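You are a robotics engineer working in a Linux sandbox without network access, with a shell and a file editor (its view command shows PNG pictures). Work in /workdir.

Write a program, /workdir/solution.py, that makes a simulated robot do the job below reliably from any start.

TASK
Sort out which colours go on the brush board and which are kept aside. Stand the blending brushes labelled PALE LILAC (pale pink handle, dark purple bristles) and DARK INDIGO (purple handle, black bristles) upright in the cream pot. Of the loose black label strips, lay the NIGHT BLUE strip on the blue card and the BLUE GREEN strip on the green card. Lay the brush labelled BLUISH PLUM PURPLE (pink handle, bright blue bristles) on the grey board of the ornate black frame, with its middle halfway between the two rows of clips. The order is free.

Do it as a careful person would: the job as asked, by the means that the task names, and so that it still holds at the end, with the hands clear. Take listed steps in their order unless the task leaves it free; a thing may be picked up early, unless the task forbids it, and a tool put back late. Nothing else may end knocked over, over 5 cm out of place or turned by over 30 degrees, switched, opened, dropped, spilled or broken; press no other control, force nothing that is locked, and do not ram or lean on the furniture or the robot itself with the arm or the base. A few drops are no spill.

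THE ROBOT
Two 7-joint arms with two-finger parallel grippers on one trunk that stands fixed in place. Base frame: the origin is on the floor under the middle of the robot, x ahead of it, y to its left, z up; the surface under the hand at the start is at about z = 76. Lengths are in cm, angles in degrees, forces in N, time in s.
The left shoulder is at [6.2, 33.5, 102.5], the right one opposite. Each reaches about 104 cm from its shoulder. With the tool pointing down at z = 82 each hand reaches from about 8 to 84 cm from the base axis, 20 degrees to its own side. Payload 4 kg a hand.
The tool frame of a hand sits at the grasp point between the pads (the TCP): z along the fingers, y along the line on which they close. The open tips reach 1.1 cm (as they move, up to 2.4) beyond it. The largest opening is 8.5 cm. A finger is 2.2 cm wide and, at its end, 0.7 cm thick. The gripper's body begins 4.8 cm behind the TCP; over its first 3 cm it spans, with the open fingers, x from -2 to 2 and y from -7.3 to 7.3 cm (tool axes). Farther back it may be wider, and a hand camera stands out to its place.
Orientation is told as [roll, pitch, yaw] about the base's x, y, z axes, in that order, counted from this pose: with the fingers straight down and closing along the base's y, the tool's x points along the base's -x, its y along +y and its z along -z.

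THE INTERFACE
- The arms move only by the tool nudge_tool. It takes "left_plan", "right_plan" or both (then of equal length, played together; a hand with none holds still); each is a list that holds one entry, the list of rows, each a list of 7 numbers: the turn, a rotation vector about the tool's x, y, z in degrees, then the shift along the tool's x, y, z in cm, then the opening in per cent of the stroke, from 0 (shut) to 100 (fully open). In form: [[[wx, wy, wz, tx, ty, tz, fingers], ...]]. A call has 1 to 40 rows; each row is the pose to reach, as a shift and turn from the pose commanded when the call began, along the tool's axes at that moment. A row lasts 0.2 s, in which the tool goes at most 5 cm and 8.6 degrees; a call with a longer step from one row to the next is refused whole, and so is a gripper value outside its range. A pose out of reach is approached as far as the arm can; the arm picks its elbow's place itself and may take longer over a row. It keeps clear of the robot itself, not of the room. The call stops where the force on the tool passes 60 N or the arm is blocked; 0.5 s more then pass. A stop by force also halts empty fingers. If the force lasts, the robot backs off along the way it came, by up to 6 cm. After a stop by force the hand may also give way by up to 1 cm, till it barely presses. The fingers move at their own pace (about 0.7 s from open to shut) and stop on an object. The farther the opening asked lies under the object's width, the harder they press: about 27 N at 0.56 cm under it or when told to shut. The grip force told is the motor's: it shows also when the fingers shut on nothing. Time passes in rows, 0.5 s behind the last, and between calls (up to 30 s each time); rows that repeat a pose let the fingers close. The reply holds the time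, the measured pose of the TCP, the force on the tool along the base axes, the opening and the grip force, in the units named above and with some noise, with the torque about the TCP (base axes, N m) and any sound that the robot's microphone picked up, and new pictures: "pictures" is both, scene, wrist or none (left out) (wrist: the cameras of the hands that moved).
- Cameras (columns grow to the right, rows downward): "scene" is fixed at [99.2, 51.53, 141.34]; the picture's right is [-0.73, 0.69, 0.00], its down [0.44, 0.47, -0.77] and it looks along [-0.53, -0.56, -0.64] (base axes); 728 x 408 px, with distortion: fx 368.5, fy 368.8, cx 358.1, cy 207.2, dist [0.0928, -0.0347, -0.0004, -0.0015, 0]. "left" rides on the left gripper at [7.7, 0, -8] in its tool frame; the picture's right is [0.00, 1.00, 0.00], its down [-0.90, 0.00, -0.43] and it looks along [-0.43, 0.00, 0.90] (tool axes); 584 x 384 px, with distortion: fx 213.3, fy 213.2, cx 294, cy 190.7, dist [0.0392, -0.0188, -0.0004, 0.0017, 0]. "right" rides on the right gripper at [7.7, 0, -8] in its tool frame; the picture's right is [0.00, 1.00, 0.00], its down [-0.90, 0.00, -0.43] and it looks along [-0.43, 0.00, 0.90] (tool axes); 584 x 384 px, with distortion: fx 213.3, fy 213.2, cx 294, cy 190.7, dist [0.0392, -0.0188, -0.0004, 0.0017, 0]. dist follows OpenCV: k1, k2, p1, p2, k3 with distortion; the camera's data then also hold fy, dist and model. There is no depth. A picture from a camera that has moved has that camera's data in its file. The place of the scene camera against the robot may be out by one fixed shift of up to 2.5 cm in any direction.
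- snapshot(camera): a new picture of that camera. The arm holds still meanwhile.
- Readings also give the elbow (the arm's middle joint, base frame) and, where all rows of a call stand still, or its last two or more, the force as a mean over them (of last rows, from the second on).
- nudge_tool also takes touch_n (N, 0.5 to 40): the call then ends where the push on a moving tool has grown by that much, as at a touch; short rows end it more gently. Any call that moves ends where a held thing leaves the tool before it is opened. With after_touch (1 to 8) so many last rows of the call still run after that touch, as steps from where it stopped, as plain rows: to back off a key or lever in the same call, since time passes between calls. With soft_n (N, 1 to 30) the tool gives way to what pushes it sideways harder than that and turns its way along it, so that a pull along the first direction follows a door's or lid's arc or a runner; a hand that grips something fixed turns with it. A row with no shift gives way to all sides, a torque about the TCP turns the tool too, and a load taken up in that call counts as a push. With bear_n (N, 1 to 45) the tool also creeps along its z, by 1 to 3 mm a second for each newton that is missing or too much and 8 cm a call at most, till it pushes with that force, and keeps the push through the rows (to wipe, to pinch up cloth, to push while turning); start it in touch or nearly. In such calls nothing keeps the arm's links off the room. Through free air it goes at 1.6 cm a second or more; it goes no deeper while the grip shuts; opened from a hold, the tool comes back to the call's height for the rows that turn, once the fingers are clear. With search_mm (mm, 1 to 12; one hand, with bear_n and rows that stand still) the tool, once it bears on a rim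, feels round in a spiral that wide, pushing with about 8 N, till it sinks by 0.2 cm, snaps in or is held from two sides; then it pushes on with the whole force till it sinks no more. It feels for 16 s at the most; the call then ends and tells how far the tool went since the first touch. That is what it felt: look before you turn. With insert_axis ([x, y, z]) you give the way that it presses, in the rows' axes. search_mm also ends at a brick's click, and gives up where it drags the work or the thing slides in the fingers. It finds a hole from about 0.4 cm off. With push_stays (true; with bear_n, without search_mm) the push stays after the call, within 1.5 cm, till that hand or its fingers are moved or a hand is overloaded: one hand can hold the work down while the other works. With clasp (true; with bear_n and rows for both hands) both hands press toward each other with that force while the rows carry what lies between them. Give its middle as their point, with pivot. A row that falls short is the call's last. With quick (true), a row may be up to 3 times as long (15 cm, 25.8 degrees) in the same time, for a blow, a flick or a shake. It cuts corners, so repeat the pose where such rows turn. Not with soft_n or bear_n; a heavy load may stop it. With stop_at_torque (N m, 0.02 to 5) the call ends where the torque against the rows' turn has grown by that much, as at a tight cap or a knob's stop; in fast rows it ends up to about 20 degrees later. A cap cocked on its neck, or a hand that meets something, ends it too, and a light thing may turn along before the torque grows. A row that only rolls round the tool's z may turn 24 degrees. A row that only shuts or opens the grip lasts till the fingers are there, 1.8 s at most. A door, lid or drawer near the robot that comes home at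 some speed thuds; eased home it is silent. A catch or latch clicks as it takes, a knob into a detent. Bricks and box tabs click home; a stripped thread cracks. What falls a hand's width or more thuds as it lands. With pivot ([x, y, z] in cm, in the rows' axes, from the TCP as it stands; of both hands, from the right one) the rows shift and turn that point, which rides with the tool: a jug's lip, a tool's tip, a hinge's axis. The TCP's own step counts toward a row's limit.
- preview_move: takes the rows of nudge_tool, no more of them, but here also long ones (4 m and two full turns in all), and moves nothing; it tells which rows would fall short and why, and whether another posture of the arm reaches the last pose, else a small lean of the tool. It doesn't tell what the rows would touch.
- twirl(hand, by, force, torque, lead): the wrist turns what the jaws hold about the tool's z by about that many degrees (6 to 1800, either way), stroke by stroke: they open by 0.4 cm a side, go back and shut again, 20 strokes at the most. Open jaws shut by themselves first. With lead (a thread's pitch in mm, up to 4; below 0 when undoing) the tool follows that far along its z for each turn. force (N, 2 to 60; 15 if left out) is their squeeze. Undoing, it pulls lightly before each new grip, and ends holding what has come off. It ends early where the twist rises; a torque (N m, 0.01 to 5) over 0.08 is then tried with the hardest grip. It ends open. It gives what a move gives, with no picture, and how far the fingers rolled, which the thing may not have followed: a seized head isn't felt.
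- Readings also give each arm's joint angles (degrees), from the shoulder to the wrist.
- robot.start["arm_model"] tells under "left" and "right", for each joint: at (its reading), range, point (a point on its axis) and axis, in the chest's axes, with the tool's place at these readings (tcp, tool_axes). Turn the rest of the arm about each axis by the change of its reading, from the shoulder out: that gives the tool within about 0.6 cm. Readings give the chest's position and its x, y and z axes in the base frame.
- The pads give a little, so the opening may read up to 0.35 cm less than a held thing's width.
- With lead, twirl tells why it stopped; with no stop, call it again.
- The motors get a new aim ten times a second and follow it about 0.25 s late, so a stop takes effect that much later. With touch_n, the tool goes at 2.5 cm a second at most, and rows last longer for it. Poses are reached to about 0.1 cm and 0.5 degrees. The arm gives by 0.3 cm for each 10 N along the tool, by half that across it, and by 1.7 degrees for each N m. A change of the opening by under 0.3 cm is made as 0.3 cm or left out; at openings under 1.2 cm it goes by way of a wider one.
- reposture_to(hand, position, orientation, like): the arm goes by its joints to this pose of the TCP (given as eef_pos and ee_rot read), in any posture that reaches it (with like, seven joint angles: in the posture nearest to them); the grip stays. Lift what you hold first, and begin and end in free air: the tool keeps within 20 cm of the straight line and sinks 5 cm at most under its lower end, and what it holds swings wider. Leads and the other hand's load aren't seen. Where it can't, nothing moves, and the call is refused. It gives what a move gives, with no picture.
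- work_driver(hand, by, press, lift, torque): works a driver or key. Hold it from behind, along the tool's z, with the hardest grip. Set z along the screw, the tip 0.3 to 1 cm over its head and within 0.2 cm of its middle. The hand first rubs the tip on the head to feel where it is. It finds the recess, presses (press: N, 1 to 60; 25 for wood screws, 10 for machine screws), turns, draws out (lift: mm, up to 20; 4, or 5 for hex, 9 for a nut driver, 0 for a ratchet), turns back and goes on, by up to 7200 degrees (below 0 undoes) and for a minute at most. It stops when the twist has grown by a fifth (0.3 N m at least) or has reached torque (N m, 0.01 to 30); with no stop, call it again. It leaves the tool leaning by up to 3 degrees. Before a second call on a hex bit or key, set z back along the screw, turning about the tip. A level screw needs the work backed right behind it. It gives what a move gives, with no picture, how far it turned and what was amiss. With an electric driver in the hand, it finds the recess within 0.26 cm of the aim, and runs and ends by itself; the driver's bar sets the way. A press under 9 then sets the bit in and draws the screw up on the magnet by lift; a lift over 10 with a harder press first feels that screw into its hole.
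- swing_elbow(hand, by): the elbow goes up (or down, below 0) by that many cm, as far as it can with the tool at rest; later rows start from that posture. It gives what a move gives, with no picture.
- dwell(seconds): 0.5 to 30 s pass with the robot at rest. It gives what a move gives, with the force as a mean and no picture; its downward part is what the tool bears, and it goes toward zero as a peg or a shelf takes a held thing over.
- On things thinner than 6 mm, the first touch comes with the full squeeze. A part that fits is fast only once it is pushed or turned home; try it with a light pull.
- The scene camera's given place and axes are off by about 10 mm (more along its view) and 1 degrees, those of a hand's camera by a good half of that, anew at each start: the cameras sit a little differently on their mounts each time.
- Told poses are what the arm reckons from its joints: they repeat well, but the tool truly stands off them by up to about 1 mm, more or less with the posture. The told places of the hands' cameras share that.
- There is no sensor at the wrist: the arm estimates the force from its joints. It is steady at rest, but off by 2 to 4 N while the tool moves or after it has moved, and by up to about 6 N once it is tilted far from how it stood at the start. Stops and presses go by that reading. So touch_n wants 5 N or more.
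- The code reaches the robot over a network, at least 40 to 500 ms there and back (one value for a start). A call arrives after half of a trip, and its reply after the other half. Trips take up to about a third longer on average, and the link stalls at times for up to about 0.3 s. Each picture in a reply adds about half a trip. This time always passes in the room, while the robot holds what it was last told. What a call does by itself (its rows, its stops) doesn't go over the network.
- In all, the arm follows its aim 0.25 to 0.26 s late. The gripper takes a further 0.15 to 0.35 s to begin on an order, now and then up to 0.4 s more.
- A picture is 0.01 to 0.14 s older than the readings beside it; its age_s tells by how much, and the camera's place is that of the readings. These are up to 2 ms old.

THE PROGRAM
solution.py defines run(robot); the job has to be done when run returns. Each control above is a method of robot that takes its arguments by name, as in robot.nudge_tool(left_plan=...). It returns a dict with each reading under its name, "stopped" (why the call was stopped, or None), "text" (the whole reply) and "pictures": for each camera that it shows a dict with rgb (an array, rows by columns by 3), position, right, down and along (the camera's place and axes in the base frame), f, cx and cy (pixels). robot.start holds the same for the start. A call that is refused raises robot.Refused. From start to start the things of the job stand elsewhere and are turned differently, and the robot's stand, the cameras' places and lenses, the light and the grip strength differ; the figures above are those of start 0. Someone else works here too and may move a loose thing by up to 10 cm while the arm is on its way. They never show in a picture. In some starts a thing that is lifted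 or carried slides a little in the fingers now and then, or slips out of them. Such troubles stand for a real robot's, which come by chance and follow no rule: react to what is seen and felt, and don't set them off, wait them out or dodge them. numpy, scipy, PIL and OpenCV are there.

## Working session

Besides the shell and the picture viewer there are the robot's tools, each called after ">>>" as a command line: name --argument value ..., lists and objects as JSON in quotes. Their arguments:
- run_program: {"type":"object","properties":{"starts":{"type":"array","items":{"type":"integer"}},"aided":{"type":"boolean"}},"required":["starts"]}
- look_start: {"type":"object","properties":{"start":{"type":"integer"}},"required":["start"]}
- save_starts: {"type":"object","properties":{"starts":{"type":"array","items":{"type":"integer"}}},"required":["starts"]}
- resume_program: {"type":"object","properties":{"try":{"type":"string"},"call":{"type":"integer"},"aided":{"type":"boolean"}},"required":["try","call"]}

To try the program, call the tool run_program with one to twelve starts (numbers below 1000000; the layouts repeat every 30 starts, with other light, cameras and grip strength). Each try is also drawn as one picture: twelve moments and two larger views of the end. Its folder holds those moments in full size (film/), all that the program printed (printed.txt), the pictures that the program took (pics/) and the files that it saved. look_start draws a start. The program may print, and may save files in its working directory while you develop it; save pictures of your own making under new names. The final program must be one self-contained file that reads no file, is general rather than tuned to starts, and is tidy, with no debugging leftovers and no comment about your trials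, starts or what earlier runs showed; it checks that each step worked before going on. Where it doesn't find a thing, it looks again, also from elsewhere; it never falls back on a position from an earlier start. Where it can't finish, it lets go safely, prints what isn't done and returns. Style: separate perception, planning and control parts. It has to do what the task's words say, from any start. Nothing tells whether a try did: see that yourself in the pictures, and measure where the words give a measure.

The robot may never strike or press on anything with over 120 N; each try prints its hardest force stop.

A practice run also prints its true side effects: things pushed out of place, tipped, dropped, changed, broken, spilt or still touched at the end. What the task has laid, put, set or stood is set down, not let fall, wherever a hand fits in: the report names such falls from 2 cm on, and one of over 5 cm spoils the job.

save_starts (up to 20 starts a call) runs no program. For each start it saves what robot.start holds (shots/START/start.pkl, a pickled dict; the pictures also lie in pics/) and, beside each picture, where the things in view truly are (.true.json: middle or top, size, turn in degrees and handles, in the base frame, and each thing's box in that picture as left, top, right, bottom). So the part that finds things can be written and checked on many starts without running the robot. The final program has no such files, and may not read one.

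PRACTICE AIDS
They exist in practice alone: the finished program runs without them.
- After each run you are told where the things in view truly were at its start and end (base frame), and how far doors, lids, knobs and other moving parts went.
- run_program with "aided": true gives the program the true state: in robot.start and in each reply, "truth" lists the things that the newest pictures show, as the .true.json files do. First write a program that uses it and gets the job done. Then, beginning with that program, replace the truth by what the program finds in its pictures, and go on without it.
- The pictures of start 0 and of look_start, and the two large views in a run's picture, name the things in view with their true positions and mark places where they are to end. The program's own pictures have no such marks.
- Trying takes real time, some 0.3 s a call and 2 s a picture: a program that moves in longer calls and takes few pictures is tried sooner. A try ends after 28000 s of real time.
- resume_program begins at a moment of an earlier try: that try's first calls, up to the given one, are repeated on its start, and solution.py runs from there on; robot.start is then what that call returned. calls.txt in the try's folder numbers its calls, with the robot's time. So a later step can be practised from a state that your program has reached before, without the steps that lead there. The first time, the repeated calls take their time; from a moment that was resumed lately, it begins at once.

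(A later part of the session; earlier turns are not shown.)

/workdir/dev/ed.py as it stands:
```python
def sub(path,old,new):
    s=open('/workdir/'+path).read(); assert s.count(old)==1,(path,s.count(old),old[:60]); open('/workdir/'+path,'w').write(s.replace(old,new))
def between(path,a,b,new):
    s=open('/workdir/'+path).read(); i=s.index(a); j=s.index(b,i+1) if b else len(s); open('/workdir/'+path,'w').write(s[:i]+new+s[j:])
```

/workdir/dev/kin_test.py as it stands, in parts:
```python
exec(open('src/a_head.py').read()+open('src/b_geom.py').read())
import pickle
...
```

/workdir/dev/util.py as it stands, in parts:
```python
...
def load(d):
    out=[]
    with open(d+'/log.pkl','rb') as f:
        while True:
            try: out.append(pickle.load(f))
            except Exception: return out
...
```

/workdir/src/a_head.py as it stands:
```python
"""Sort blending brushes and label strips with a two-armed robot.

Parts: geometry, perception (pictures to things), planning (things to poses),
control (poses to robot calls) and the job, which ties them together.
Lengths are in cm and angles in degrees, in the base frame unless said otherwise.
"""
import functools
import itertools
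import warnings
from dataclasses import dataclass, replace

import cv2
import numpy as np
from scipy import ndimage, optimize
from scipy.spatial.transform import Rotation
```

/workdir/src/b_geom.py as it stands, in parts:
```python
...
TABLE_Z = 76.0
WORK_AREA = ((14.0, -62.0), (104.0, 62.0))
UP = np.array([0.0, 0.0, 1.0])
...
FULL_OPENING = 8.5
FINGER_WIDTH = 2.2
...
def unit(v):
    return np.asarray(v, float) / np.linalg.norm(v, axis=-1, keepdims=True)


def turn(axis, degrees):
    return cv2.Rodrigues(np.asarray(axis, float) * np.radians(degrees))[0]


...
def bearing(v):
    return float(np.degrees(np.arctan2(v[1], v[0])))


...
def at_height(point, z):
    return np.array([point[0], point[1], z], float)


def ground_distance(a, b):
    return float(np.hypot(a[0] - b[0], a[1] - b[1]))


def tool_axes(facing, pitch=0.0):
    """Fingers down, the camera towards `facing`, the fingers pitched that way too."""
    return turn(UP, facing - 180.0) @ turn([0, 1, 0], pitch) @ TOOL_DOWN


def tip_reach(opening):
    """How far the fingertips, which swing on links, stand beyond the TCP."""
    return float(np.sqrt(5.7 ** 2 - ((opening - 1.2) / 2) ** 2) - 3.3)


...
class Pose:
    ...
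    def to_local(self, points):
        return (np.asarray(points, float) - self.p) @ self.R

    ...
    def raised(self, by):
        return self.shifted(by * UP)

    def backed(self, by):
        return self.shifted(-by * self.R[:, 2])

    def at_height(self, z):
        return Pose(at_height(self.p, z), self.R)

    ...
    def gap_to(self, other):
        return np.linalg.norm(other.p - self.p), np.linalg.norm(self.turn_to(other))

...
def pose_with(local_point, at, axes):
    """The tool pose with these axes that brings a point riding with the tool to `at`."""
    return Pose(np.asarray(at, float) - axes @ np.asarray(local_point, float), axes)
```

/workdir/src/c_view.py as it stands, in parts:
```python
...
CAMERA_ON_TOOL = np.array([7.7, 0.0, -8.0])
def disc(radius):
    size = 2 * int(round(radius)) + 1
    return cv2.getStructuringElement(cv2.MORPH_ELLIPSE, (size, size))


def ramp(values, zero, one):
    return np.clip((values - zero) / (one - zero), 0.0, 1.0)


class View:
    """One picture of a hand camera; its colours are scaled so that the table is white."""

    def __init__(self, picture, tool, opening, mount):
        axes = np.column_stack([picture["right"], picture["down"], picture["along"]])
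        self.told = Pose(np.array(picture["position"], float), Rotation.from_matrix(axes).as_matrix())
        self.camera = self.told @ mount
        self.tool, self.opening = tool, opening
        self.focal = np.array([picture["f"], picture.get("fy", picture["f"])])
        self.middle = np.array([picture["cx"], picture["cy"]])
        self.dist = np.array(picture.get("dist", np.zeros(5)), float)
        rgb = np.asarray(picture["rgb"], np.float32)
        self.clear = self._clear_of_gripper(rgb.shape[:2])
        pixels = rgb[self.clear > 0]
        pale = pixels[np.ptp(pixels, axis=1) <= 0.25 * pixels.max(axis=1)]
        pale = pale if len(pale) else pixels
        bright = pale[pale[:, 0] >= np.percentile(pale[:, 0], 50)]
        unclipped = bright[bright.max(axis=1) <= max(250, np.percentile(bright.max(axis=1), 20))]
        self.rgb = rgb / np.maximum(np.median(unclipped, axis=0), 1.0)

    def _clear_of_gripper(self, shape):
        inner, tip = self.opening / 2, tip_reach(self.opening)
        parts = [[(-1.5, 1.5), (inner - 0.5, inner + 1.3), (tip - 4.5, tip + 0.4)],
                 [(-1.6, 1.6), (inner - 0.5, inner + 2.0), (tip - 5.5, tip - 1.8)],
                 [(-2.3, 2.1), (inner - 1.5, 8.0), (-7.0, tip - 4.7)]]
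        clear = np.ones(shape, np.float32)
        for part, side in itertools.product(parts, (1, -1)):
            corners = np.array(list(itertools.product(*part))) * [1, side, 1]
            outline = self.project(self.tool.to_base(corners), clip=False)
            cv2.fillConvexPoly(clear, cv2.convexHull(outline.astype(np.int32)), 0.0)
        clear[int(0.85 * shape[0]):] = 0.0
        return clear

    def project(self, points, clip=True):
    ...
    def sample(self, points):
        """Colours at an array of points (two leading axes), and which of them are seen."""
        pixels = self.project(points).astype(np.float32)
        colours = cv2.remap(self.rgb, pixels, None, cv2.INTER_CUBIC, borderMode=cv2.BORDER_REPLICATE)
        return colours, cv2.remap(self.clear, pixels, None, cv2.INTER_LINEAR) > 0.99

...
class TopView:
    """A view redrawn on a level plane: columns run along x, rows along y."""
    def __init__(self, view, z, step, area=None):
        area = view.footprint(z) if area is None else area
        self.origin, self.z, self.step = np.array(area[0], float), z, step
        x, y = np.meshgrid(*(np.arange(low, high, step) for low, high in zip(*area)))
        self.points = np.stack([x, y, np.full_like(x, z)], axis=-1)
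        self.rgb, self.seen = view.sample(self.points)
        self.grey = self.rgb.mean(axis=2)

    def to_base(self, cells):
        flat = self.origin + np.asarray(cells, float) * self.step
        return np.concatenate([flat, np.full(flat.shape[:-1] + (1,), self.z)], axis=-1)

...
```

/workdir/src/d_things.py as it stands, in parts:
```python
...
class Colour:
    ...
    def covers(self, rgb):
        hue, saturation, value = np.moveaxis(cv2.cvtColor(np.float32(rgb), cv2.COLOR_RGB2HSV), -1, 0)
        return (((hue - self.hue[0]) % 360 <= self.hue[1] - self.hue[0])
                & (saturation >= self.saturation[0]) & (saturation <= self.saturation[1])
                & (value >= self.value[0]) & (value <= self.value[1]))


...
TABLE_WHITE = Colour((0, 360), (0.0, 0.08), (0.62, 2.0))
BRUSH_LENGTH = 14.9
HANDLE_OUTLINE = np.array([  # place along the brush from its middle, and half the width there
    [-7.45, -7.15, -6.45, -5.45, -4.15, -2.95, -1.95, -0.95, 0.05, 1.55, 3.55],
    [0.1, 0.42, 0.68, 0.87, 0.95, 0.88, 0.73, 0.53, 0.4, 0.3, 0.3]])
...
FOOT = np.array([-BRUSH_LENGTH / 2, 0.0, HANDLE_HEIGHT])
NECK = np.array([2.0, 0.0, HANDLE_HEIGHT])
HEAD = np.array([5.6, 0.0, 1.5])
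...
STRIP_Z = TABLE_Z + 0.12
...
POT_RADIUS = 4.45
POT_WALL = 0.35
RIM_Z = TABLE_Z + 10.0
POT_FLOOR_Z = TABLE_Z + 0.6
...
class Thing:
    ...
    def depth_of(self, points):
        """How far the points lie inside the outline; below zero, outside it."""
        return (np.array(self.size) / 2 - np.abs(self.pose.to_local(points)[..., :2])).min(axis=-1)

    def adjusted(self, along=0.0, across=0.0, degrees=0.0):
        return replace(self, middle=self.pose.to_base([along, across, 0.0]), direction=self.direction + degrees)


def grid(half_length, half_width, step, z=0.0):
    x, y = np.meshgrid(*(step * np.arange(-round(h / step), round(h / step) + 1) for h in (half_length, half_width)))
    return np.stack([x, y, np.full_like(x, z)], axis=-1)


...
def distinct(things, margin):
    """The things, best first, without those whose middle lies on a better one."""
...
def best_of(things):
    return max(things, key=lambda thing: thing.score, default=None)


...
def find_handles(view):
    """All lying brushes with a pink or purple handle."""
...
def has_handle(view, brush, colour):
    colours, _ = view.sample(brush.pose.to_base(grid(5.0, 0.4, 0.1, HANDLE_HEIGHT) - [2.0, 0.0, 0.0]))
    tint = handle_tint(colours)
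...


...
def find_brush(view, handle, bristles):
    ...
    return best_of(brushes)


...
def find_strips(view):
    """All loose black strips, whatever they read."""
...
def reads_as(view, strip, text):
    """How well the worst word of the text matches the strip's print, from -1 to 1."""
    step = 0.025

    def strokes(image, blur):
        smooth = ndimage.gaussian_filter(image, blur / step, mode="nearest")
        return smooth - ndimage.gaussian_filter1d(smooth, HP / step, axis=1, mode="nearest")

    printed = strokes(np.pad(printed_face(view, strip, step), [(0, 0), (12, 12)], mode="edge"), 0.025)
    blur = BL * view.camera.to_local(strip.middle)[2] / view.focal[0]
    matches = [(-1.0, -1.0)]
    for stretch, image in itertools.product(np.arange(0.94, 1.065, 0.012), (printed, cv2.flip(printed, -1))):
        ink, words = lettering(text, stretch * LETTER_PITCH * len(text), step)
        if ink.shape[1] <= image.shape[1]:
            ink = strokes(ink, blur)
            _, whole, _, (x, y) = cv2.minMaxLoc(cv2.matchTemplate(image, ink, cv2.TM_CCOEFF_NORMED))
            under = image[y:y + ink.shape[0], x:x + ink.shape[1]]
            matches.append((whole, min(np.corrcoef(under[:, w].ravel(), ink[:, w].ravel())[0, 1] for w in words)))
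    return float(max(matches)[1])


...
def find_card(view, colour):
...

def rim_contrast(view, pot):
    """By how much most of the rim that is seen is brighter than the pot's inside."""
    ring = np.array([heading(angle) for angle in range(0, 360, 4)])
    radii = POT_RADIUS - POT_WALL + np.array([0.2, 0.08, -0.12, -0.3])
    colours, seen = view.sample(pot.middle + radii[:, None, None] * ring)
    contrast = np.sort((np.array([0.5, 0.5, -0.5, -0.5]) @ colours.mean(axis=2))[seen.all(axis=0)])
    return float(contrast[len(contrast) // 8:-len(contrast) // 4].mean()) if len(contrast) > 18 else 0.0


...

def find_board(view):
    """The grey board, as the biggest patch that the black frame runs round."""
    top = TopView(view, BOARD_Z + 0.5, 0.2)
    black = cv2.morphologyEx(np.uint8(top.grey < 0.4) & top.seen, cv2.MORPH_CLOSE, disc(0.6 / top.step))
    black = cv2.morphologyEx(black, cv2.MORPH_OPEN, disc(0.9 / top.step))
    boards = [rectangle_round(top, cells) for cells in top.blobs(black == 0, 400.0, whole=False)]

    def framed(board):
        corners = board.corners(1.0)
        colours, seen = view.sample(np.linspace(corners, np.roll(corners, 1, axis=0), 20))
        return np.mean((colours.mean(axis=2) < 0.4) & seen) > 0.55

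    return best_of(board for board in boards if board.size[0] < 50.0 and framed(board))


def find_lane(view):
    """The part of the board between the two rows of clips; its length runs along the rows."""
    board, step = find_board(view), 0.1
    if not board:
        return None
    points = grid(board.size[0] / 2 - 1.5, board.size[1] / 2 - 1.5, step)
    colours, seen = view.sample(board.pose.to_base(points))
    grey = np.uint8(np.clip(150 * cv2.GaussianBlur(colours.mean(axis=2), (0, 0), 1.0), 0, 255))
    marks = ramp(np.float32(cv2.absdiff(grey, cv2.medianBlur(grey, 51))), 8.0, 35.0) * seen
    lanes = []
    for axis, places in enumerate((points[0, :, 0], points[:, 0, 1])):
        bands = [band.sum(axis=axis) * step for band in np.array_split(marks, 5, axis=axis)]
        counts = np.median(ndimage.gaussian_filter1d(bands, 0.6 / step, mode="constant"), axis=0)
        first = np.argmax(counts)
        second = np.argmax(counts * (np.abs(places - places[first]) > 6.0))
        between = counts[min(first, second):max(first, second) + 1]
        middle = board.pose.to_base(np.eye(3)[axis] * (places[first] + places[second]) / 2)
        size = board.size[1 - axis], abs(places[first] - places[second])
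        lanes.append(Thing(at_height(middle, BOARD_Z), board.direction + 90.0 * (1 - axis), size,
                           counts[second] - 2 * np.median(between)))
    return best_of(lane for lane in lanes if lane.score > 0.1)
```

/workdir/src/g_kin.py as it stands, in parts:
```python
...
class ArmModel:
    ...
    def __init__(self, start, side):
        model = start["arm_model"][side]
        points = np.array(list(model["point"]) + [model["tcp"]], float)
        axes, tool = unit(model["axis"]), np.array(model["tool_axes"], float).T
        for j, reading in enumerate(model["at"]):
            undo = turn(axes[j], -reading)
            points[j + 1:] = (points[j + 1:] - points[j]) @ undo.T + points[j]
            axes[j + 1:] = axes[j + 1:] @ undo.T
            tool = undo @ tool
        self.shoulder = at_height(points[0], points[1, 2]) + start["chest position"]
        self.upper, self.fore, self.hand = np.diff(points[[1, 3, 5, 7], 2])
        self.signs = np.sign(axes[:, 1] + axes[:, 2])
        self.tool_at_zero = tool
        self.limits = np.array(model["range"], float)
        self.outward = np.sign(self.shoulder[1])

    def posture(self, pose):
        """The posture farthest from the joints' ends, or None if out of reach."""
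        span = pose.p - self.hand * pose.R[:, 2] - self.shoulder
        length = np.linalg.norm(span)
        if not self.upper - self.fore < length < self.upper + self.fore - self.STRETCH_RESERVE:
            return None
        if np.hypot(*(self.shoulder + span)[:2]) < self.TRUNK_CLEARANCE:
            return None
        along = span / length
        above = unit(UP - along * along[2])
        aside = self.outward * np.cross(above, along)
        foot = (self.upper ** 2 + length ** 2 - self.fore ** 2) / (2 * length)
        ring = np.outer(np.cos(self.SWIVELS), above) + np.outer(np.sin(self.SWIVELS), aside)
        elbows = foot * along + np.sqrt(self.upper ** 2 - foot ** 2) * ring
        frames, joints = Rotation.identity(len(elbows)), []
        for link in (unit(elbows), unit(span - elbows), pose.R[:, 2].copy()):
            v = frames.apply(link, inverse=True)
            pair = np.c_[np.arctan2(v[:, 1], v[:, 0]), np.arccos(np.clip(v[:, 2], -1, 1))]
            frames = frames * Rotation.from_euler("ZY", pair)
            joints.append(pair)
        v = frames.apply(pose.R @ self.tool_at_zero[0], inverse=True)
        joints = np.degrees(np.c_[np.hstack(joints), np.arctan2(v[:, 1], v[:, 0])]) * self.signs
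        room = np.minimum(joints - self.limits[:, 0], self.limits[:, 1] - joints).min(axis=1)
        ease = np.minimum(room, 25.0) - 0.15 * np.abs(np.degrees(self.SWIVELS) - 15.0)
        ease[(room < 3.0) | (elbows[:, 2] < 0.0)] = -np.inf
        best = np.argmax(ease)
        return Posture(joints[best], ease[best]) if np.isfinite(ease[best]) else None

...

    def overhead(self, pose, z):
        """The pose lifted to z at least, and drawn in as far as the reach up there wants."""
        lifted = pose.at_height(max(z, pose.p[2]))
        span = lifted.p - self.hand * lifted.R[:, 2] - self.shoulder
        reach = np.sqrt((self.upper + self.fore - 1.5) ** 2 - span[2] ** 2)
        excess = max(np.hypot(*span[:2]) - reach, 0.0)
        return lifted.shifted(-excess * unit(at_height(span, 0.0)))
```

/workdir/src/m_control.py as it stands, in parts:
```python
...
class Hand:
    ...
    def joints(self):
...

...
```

```bash
cd /workdir; python3 - <<'E'
exec(open('/workdir/dev/ed.py').read())
f='src/c_view.py'
sub(f,'def __init__(self, picture, tool, opening, mount):','def __init__(self, picture, tool, opening, mount, load=None):')
sub(f,'self._clear_of_gripper(rgb.shape[:2])','self._clear_of_gripper(rgb.shape[:2], load)')
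between(f,'    def _clear_of_gripper','        clear[int(','''    def _clear_of_gripper(self, shape, load):
        inner, tip = self.opening / 2, tip_reach(self.opening)
        boxes = [[(-1.5, 1.5), (inner - 0.5, inner + 1.3), (tip - 4.5, tip + 0.4)],
                 [(-1.6, 1.6), (inner - 0.5, inner + 2.0), (tip - 5.5, tip - 1.8)],
                 [(-2.3, 2.1), (inner - 1.5, 8.0), (-7.0, tip - 4.7)]]
        parts = [np.array(list(itertools.product(*box))) * [1, side, 1] for box in boxes for side in (1, -1)]
        clear = np.ones(shape, np.float32)
        for part in parts + ([] if load is None else [load]):
            outline = self.project(self.tool.to_base(part), clip=False)
            cv2.fillConvexPoly(clear, cv2.convexHull(outline.astype(np.int32)), 0.0)
''')
f='src/d_things.py'
sub(f,'HP / step','0.3 / step'); sub(f,'BL * view','0.9 * view')
sub(f,'def rim_contrast(view, pot):','''def card_is_there(view, card, colour):
    """Whether the colour ends along the card's outline, as far as that is seen."""
    points = card.pose.to_base(grid(card.size[0] / 2 + 2.0, card.size[1] / 2 + 2.0, 0.2))
    colours, seen = view.sample(points)
    coloured, depth = colour.covers(cv2.blur(colours, (3, 3))), card.depth_of(points)
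    inside, outside = seen & (np.abs(depth - 1.3) < 0.7), seen & (depth < -0.6)
    return np.sum(inside & ~coloured) <= 0.2 * inside.sum() and np.sum(outside & coloured) <= 0.15 * outside.sum()


def rim_contrast(view, pot):''')
sub(f,'def find_board(view):','''def leaning_axes(towards, lean, back):
    """Axes of a brush on its foot that leans one way and turns its back another (or the same)."""
    return turn(heading(towards + 90.0), lean) @ turn(UP, back) @ turn([0, 1, 0], -90.0)


def find_standing_brush(view, pot, handle, bristles):
    """The pose of a brush that stands on the pot's floor and rests on its rim, or None."""
    inner = POT_RADIUS - POT_WALL - 0.3
    feet = grid(inner, inner, 0.5).reshape(-1, 3)
    feet = at_height(pot.middle, POT_FLOOR_Z) + feet[np.linalg.norm(feet, axis=1) < inner]
    best_score, best = 0.3, None
    for azimuth in range(0, 360, 5):
        ups = unit(pot.middle + inner * heading(azimuth) - feet)
        stems = feet[:, None] + np.r_[0.2, 7.0:11.0:0.3][:, None] * ups[:, None]
        tufts = (feet + (HEAD - FOOT)[0] * ups)[:, None] + grid(1.5, 1.5, 0.5).reshape(-1, 3) @ view.camera.R.T
        stem, seen = view.sample(stems)
        scores = (handle.covers(stem) & seen).mean(axis=1) * ramp(bristles.covers(view.sample(tufts)[0]).mean(axis=1), -0.3, 0.5)
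        k = np.argmax(scores)
        if scores[k] > best_score:
            axes = leaning_axes(bearing(ups[k]), np.degrees(np.arccos(ups[k, 2])), azimuth)
            best_score, best = scores[k], pose_with(FOOT, feet[k], axes)
    return best


def find_board(view):''')
E
cat > src/e_scene.py <<'E'
# ======================================================================
# Perception: what is known of the scene
# ======================================================================

READING_DISTANCE = 11.5
LEGIBLE_DEPTH = 14.5
FAIR_READING = 0.48
SURE_READING = 0.62


@dataclass(frozen=True)
class Brush:
    name: str
    handle: Colour
    bristles: Colour
    look_distance = 21.0

    def find(self, view, scene):
        """By its colours; one that has fallen on its bristles, as the handle that is no other brush's."""
        brush = find_brush(view, self.handle, self.bristles)
        if brush or self not in scene.handled:
            return brush
        return best_of(brush for brush in find_handles(view)
                       if brush.score > 0.5 and has_handle(view, brush, self.handle) and not scene.is_other(brush, self))


@dataclass(frozen=True)
class Strip:
    name: str
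    look_distance = 16.0

    def find(self, view, scene):
        """Finds a strip again that has been read before."""
        if self not in scene.things:
            return None
        alike = [strip for strip in find_strips(view)
                 if abs(strip.size[0] - scene.things[self].size[0]) < 0.45 and not scene.is_other(strip, self)]
        return max(alike, key=lambda strip: reads_as(view, strip, self.name) + strip.score, default=None)


@dataclass(frozen=True)
class Card:
    name: str
    colour: Colour
    look_distance = 28.0

    def find(self, view, scene):
        return find_card(view, self.colour)


@dataclass(frozen=True)
class Landmark:
    name: str
    finder: Callable
    look_distance: float

    def find(self, view, scene):
        return self.finder(view)


POT = Landmark("cream pot", find_pot, 20.0)
BOARD = Landmark("grey board", find_board, 36.0)
LANE = Landmark("rows of clips", find_lane, 36.0)


class Scene:
    """The latest sighting of each item, the other brushes and strips, and where the table is bare."""

    STEP = 0.25

    def __init__(self):
        self.things = {}
        self.standing = {}
        self.handled = set()
        self.bystanders = []
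        self.cells = plane_points(WORK_AREA, TABLE_Z, self.STEP)
        self.bare = np.zeros(self.cells.shape[:2], bool)

    def note_ground(self, view):
        top = TopView(view, TABLE_Z, self.STEP, WORK_AREA)
        steep = top.seen & (unit(view.camera.p - self.cells)[..., 2] > 0.62)
        self.bare[steep] = TABLE_WHITE.covers(cv2.blur(top.rgb, (3, 3)))[steep]

    def note_items(self, items, views):
        """Keep, for each item, what the nearest of the views that show it says."""
        for item in items:
            sightings = [(np.linalg.norm(view.camera.p - thing.middle), thing)
                         for view in views if (thing := item.find(view, self))]
            if sightings:
                self.things[item] = min(sightings, key=lambda sighting: sighting[0])[1]

    def note_bystanders(self, things):
        self.bystanders += [thing for thing in distinct(things, 0.0) if not self.is_other(thing, None)]

    def is_other(self, thing, item):
        """Whether the thing lies just where something other than the item is known to lie."""
        known = self.bystanders + [other for key, other in self.things.items() if key != item]
        return any(other.size[1] == thing.size[1] and coincide(thing, other, 1.2) for other in known)


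E
cat > src/h_plan.py <<'E'
# ---------------------------------------------------------------- shapes and obstacles

LOW_THING_Z = TABLE_Z + 3.3
UNKNOWN_THING_Z = TABLE_Z + 6.5
FRAME_WIDTH = 11.0
CLEARANCE = 1.2


def hand_points(opening):
    """Points all over the gripper, its camera and the wrist, in the tool frame."""
    points = []
    for back in np.r_[0.0:7.0:1.0, 7.0:30.0:2.5]:
        depth = np.interp(back, [0, 3.5, 4.5, 9, 12], [1.1, 1.1, 2.0, 2.0, 4.5])
        width = min(opening / 2 + np.interp(back, [0, 2, 4.5, 7, 10], [0.7, 1.0, 1.6, 3.5, 6.0]), 7.3)
        points.append(np.array([depth, width, 0.0]) * grid(1, 1, 1.0) + [0.0, 0.0, tip_reach(opening) - back])
    points += [CAMERA_ON_TOOL + np.array([2.5, 4.5, 1.0]) * grid(1, 1, 1.0, z) for z in (-3.5, 1.2)]
    return np.reshape(points, (-1, 3))


def brush_points():
    """Points all over a brush, in its own frame."""
    handle = [(x, side * np.interp(x, *HANDLE_OUTLINE), z)
              for x in np.linspace(FOOT[0], 3.5, 12) for side in (-1, 1) for z in (0.1, 0.9)]
    head = [(HEAD[0] + 1.85 * x, 1.3 * y, z)
            for x, y, _ in map(heading, range(0, 360, 45)) for z in (0.1, 1.1, 2.1)]
    return np.array(handle + head)


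def strip_points(strip):
    """Points on a strip that arches between the fingertips, in its own frame."""
    along = np.linspace(-1.0, 1.0, 7)
    return np.array([(u * strip.size[0] / 2, y, 1.5 * (1 - u * u)) for u in along for y in (-0.8, 0.8)])


class Obstacles:
    """How high things may stand on the table, as far as the scene tells."""

    def __init__(self, scene):
        self.cells, self.step = scene.cells, scene.STEP
        unknown = cv2.morphologyEx(np.uint8(~scene.bare), cv2.MORPH_OPEN, disc(1.7 / self.step))
        tops, taken = np.where(unknown, UNKNOWN_THING_Z, TABLE_Z), ~scene.bare
        for item, thing in [*scene.things.items(), *((None, other) for other in scene.bystanders)]:
            depth = thing.depth_of(self.cells)
            if isinstance(item, Card):
                tops[depth > -0.8] = TABLE_Z
            elif item is BOARD:
                tops[(depth > -FRAME_WIDTH) & (tops > TABLE_Z) | (depth > 0.0)] = LOW_THING_Z
            elif thing.size[0] == BRUSH_LENGTH:
                tops[depth > -1.2] = LOW_THING_Z
            taken |= depth > 0.0
        self.tops = ndimage.maximum_filter(tops, int(2.0 / self.step))
        patches, _ = ndimage.label(ndimage.distance_transform_edt(~taken) * self.step > 1.0)
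        table = patches == 1 + np.argmax(np.bincount(patches.ravel(), minlength=2)[1:])
        self.room = ndimage.distance_transform_edt(np.pad(table, 1))[1:-1, 1:-1] * self.step
        self.pot = scene.things.get(POT)
        self.standing = np.reshape([pose.to_base(brush_points()) for pose in scene.standing.values()], (-1, 3))

    def _under(self, values, points):
        cells = (np.asarray(points)[:, 1::-1] - self.cells[0, 0, 1::-1]) / self.step
        return ndimage.map_coordinates(values, cells.T, order=0, mode="nearest")

    def room_round(self, points):
        """How far the table is bare round all of these points."""
        return self._under(self.room, points).min()

    def lift_over_pot(self, points, margin):
        """How far the points have to rise to pass the pot, and what stands in it, by this margin."""
        if self.pot is None:
            return 0.0
        top, radius = (RIM_Z + 6.0, POT_RADIUS + 2.0) if len(self.standing) else (RIM_Z, POT_RADIUS)
        near = np.linalg.norm(points[:, :2] - self.pot.middle[:2], axis=1) < radius + margin
        return np.max(top + 2 * CLEARANCE - points[near, 2], initial=0.0)

    def lift_for(self, points, pot_margin):
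        """How far the points have to rise to be in free air."""
        floor = np.maximum(self._under(self.tops, points) + CLEARANCE, LOW_THING_Z)
        return max(np.max(floor - points[:, 2]), self.lift_over_pot(points, pot_margin))

    def gap_to_standing(self, points):
        return spatial.distance.cdist(points, self.standing).min(initial=np.inf)


# ---------------------------------------------------------------- routes and looks

def plan_route(model, start, goal, body, obstacles, pot_margin):
    """Poses from start to goal, as the joints would go, lifted over what is in the way."""
    postures = [model.posture(pose) for pose in (start, goal)]
    if not all(postures):
        return None
    shift, angle = start.gap_to(goal)
    if shift < 12.0 and angle < 30.0 and abs(postures[0].joints[6] - postures[1].joints[6]) < 90.0:
        poses = [start.towards(goal, share) for share in np.linspace(0.0, 1.0, 2 + int(shift / 3.0))]
    else:
        fine = model.poses_at(np.linspace(postures[0].joints, postures[1].joints, 150))
        effort = np.cumsum([0.0] + [np.max(np.divide(a.gap_to(b), (3.0, 6.5))) for a, b in zip(fine, fine[1:])])
        marks = np.searchsorted(effort, np.linspace(0.0, effort[-1], 2 + int(effort[-1]))[1:-1])
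        poses = [start, *(fine[mark] for mark in marks), goal]
    heights = np.linspace(start.p[2], goal.p[2], len(poses))
    poses = [model.lifted(pose, z - pose.p[2]) for pose, z in zip(poses, heights)]
    lifts = np.array([obstacles.lift_for(pose.to_base(body), pot_margin) for pose in poses])
    floors = ndimage.maximum_filter1d(np.where(lifts > 0.0, heights + lifts, 0.0), 5, mode="nearest")
    floors = np.minimum(np.maximum.accumulate(floors), np.maximum.accumulate(floors[::-1])[::-1])
    route = [model.lifted(pose, max(floor - pose.p[2], 0.0)) for pose, floor in zip(poses, floors)]
    return route[int(floors[0] <= start.p[2]):] + [goal]


def plan_look(model, joints, outline, distance, body, obstacles, lowest_angle=30.0):
    """A pose from which the camera sees the outline, as near and as squarely as can be.

    Angles in the picture count from the fingers' direction towards the fingertips.
    """
    for reach in distance * np.array([1.0, 1.15, 1.35, 1.6, 2.0]):
        options = []
        for facing, pitch, aim in itertools.product(range(0, 360, 20), range(-20, 50, 10), (-5, 4, 13)):
            spot = CAMERA_ON_TOOL + reach * turn([0, 1, 0], -aim)[:, 2]
            pose = pose_with(spot, outline.mean(axis=0), tool_axes(facing, pitch))
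            rays = pose.to_local(outline) - CAMERA_ON_TOOL
            angles = np.degrees(np.arctan2(-rays[:, 0], rays[:, 2]))
            if angles.min() < -13.0 or angles.max() > lowest_angle or obstacles.lift_for(pose.to_base(body), 5.0) > 0:
                continue
            if posture := model.posture(pose):
                way = np.abs(posture.joints - joints).max()
                options.append((min(posture.ease, 15.0) - 0.8 * abs(pitch - aim) - 0.08 * way, pose))
        if options:
            return max(options, key=lambda option: option[0])[1]
    return None


def survey_poses(model):
    """Views over an arm's half of the table, turned against each other so that they calibrate its camera."""
    side = model.outward
    views = [((40, 22), 42, 195, 18), ((56, 12), 30, -90, 5), ((62, 18), 36, 0, 22), ((54, 12), 30, 70, 20)]
    return [pose_with(CAMERA_ON_TOOL, (x, side * y, TABLE_Z + height), tool_axes(side * facing, pitch))
            for (x, y), height, facing, pitch in views]


def search_spots(near):
    """Spots all over the table, the nearest first."""
    spots = [np.array([x, y, TABLE_Z]) for x in (32.0, 54.0, 76.0) for y in (-39.0, -13.0, 13.0, 39.0)]
    return sorted(spots, key=lambda spot: ground_distance(spot, near))


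# ---------------------------------------------------------------- grips and places

NECK_OPENING = 1.8
HOVER = 5.0
POT_HOVER = 17.0
STANDING_TILT = 25.0
STANDING_LEAN = 8.0


@dataclass(eq=False)
class Grip:
    """The tool's pose in the frame of what it grips, and that thing's points in the tool's frame."""

    tool: Pose
    opening: float
    points: np.ndarray
    cost: float = 0.0

    @functools.cached_property
    def body(self):
        return np.vstack([hand_points(self.opening), self.points])


@dataclass(eq=False)
class Place:
    """A pose in which a thing may be put down."""

    pose: Pose
    cost: float = 0.0
    in_pot: bool = False


@dataclass(eq=False)
class Transfer:
    side: str
    grip: Grip
    place: Place
    merit: float


def brush_grip(tilt, reverse=False):
    """By the neck, the fingertips just off the table and tilted towards the handle."""
    axes = tool_axes(0.0, -tilt) @ turn(UP, 180.0 * reverse)
    tips = [min(NECK[0], NECK[0] - 0.1 - 0.025 * tilt), 0.0, 0.1 + FINGER_WIDTH / 2 * abs(np.sin(np.radians(tilt)))]
    tool = pose_with([0.0, 0.0, tip_reach(1.0)], tips, axes)
    return Grip(tool, NECK_OPENING, tool.to_local(brush_points()), 0.4 * abs(tilt) + 8.0 * reverse)


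def laying_grips(brush):
    return [brush_grip(tilt, reverse) for tilt in (0, -7, 7, -14, 14, -21) for reverse in (False, True)]


def standing_grips(brush):
    """Tilted so far that the gripper clears the rim while the brush stands on the pot's floor."""
    return [brush_grip(STANDING_TILT)]


def strip_grips(strip):
    """By its two ends: it arches a little and springs flat again, where a pinch would crease it."""
    tools = [pose_with([0.0, 0.0, tip_reach(strip.size[0])], (TABLE_Z - STRIP_Z) * UP, tool_axes(facing))
             for facing in (90.0, -90.0)]
    return [Grip(tool, min(strip.size[0] + 0.9, FULL_OPENING), tool.to_local(strip_points(strip))) for tool in tools]


def card_places(card):
    return [Place(card.adjusted(along, 0.0, degrees).pose.at_height(STRIP_Z),
                  4.0 * abs(along) + 4.0 * abs(np.sin(np.radians(degrees))))
            for along in (0.0, -2.2, 2.2) for degrees in range(0, 360, 30)]


def lane_places(lane):
    """Along the rows of clips, rolled a little where the reach wants it."""
    return [Place(Pose(lane.middle + 1.3 * abs(np.sin(np.radians(roll))) * UP,
                       turn(UP, lane.direction + degrees) @ turn([1, 0, 0], roll)), 0.8 * abs(roll))
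            for degrees in (0, 180) for roll in range(-24, 25, 4)]


def pot_places(pot):
    """On the pot's floor, leaning slightly towards the wall beyond the fingers."""
    places = []
    for towards, aside in itertools.product(range(0, 360, 15), (0, -25, 25)):
        axes = leaning_axes(towards, STANDING_LEAN, towards + aside)
        foot = at_height(pot.middle, POT_FLOOR_Z) + (1.35 if aside else 1.6) * heading(towards)
        places.append(Place(pose_with(FOOT, foot, axes), 0.1 * abs(aside), in_pot=True))
    return places


def resting_spots(thing, obstacles):
    """The thing as it could lie on bare table, the nearest and least turned first."""
    spots = []
    for middle in obstacles.cells[::16, ::16][obstacles.room[::16, ::16] > 2.5]:
        for degrees in range(-90, 91, 30):
            spot = replace(thing, middle=at_height(middle, thing.middle[2]), direction=thing.direction + degrees)
            room = obstacles.room_round(spot.pose.to_base(grid(thing.size[0] / 2, 0.0, 1.5)[0]))
            if room > 2.5:
                cost = ground_distance(middle, thing.middle) + 0.08 * abs(degrees) - 3.0 * min(room, 5.0)
                spots.append((cost, spot))
    return [spot for _, spot in sorted(spots, key=lambda entry: entry[0])]


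def rate_place(model, grip, place, obstacles):
    """How well the arm gets a thing to this place, or from it; minus infinity if it can't."""
    tool = place.pose @ grip.tool
    if not place.in_pot:
        if obstacles.lift_over_pot(tool.to_base(grip.body), CLEARANCE) > 0.0:
            return -np.inf
        return min(model.ease(tool.raised(-1.0), tool.raised(HOVER)), 20.0) - place.cost
    ease = model.ease(tool, tool.raised(POT_HOVER), tool.backed(7.0))
    if not np.isfinite(ease):
        return ease
    gap = min(obstacles.gap_to_standing(tool.raised(height).to_base(grip.body)) for height in range(0, 14, 2))
    return min(ease, 20.0) + 20.0 * min(gap - 1.6, 0.0) - place.cost if gap > 0.5 else -np.inf


def plan_place(model, start, grip, places, obstacles):
    """The best of the places for a thing that is held at `start`, with its merit."""
    best, origin = (-np.inf, None), model.posture(start)
    for place in places:
        merit = rate_place(model, grip, place, obstacles)
        if merit > best[0] and origin and (posture := model.posture(place.pose @ grip.tool)):
            merit -= 0.04 * np.abs(posture.joints - origin.joints).max()
        if merit > best[0]:
            best = merit, place
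    return best


def plan_transfer(models, thing, grips, places, obstacles):
    """The best arm, grip and place for moving a lying thing, or None."""
    transfers = []
    for (side, model), grip in itertools.product(models.items(), grips):
        picking = rate_place(model, grip, Place(thing.pose), obstacles)
        if np.isfinite(picking):
            placing, place = plan_place(model, thing.pose @ grip.tool, grip, places, obstacles)
            if place:
                transfers.append(Transfer(side, grip, place, picking + placing - grip.cost))
    return max(transfers, key=lambda transfer: transfer.merit, default=None)


def plan_staging(models, thing, first_grips, grips, places, obstacles):
    """A spot of bare table to which the thing can be moved, and from which it can go on to one of the places."""
    best = -np.inf, None
    for spot in resting_spots(thing, obstacles)[:150]:
        there = plan_transfer(models, thing, first_grips, [Place(spot.pose)], obstacles)
        onward = there and plan_transfer(models, spot, grips, places, obstacles)
        if onward and np.isfinite(models[onward.side].ease(*(Pose(p, spot.pose.R) @ onward.grip.tool for p in spot.middle + grid(1, 1, 1.0).reshape(-1, 3)))):
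            best = max(best, (min(there.merit, onward.merit), spot), key=lambda entry: entry[0])
            if best[0] > 12.0:
                break
    return best[1]


E
python3 - <<'E'
exec(open('/workdir/dev/ed.py').read())
sub('src/a_head.py','ndimage, optimize','ndimage, optimize, spatial')
sub('src/a_head.py','dataclass, replace\n','dataclass, replace\nfrom typing import Callable\n')
f='src/c_view.py'
between(f,'        x, y = np.meshgrid(*(np.arange(low','        self.rgb, self.seen','        self.points = plane_points(area, z, step)\n')
sub(f,'class View:','''def plane_points(area, z, step):
    x, y = np.meshgrid(*(np.arange(low, high, step) for low, high in zip(*area)))
    return np.stack([x, y, np.full_like(x, z)], axis=-1)


class View:''')
sub('src/d_things.py','def grid(','''def coincide(first, second, within):
    """Whether two sightings have their ends in the same places, either way round."""
    turned = abs(np.sin(np.radians(first.direction - second.direction))) * first.size[0] / 2
    return max(ground_distance(first.middle, second.middle), turned) < within


def grid(''')
f='src/g_kin.py'
sub(f,'''        self.outward = np.sign(self.shoulder[1])
''','''        self.limits[5, 0] = 5.0  # a straight wrist may flip over
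        self.outward = np.sign(self.shoulder[1])
        self.barred = []

    def poses_at(self, joints):
        angles, frames, points = np.radians(joints * self.signs), Rotation.identity(len(joints)), self.shoulder
        for k, length in enumerate((self.upper, self.fore, self.hand)):
            frames = frames * Rotation.from_euler("ZY", angles[:, 2 * k:2 * k + 2])
            points = points + frames.apply(length * UP)
        frames = frames * Rotation.from_euler("Z", angles[:, 6:])
        return list(map(Pose, points, frames.as_matrix() @ self.tool_at_zero))
''')
sub(f,'''        along = span / length
''','''        if any(np.all(np.less(pose.gap_to(barred), (2.0, 10.0))) for barred in self.barred):
            return None
        along = span / length
''')
between(f,'    def overhead(',None,'''    def lifted(self, pose, by):
        """The pose raised straight up; where the arm can't do that, swung up about the shoulder."""
        if self.posture(pose.raised(by)):
            return pose.raised(by)
        arm = pose.p - self.shoulder
        before, after = np.degrees(np.arcsin(np.clip((arm[2] + np.array([0.0, by])) / np.linalg.norm(arm), -1, 1)))
        swing = turn(unit(np.cross(arm, UP)), after - before)
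        return Pose(self.shoulder + swing @ arm, swing @ pose.R)


''')
E
python3 - <<'E'
import pickle
d=pickle.load(open('/workdir/shots/0/start.pkl','rb')); print(d['arm_model']['left']['range'])
E
```

```text
[[-175.0, 175.0], [-126.0, 126.0], [-175.0, 175.0], [2.0, 145.0], [-175.0, 175.0], [-117.0, 117.0], [-175.0, 175.0]]
```

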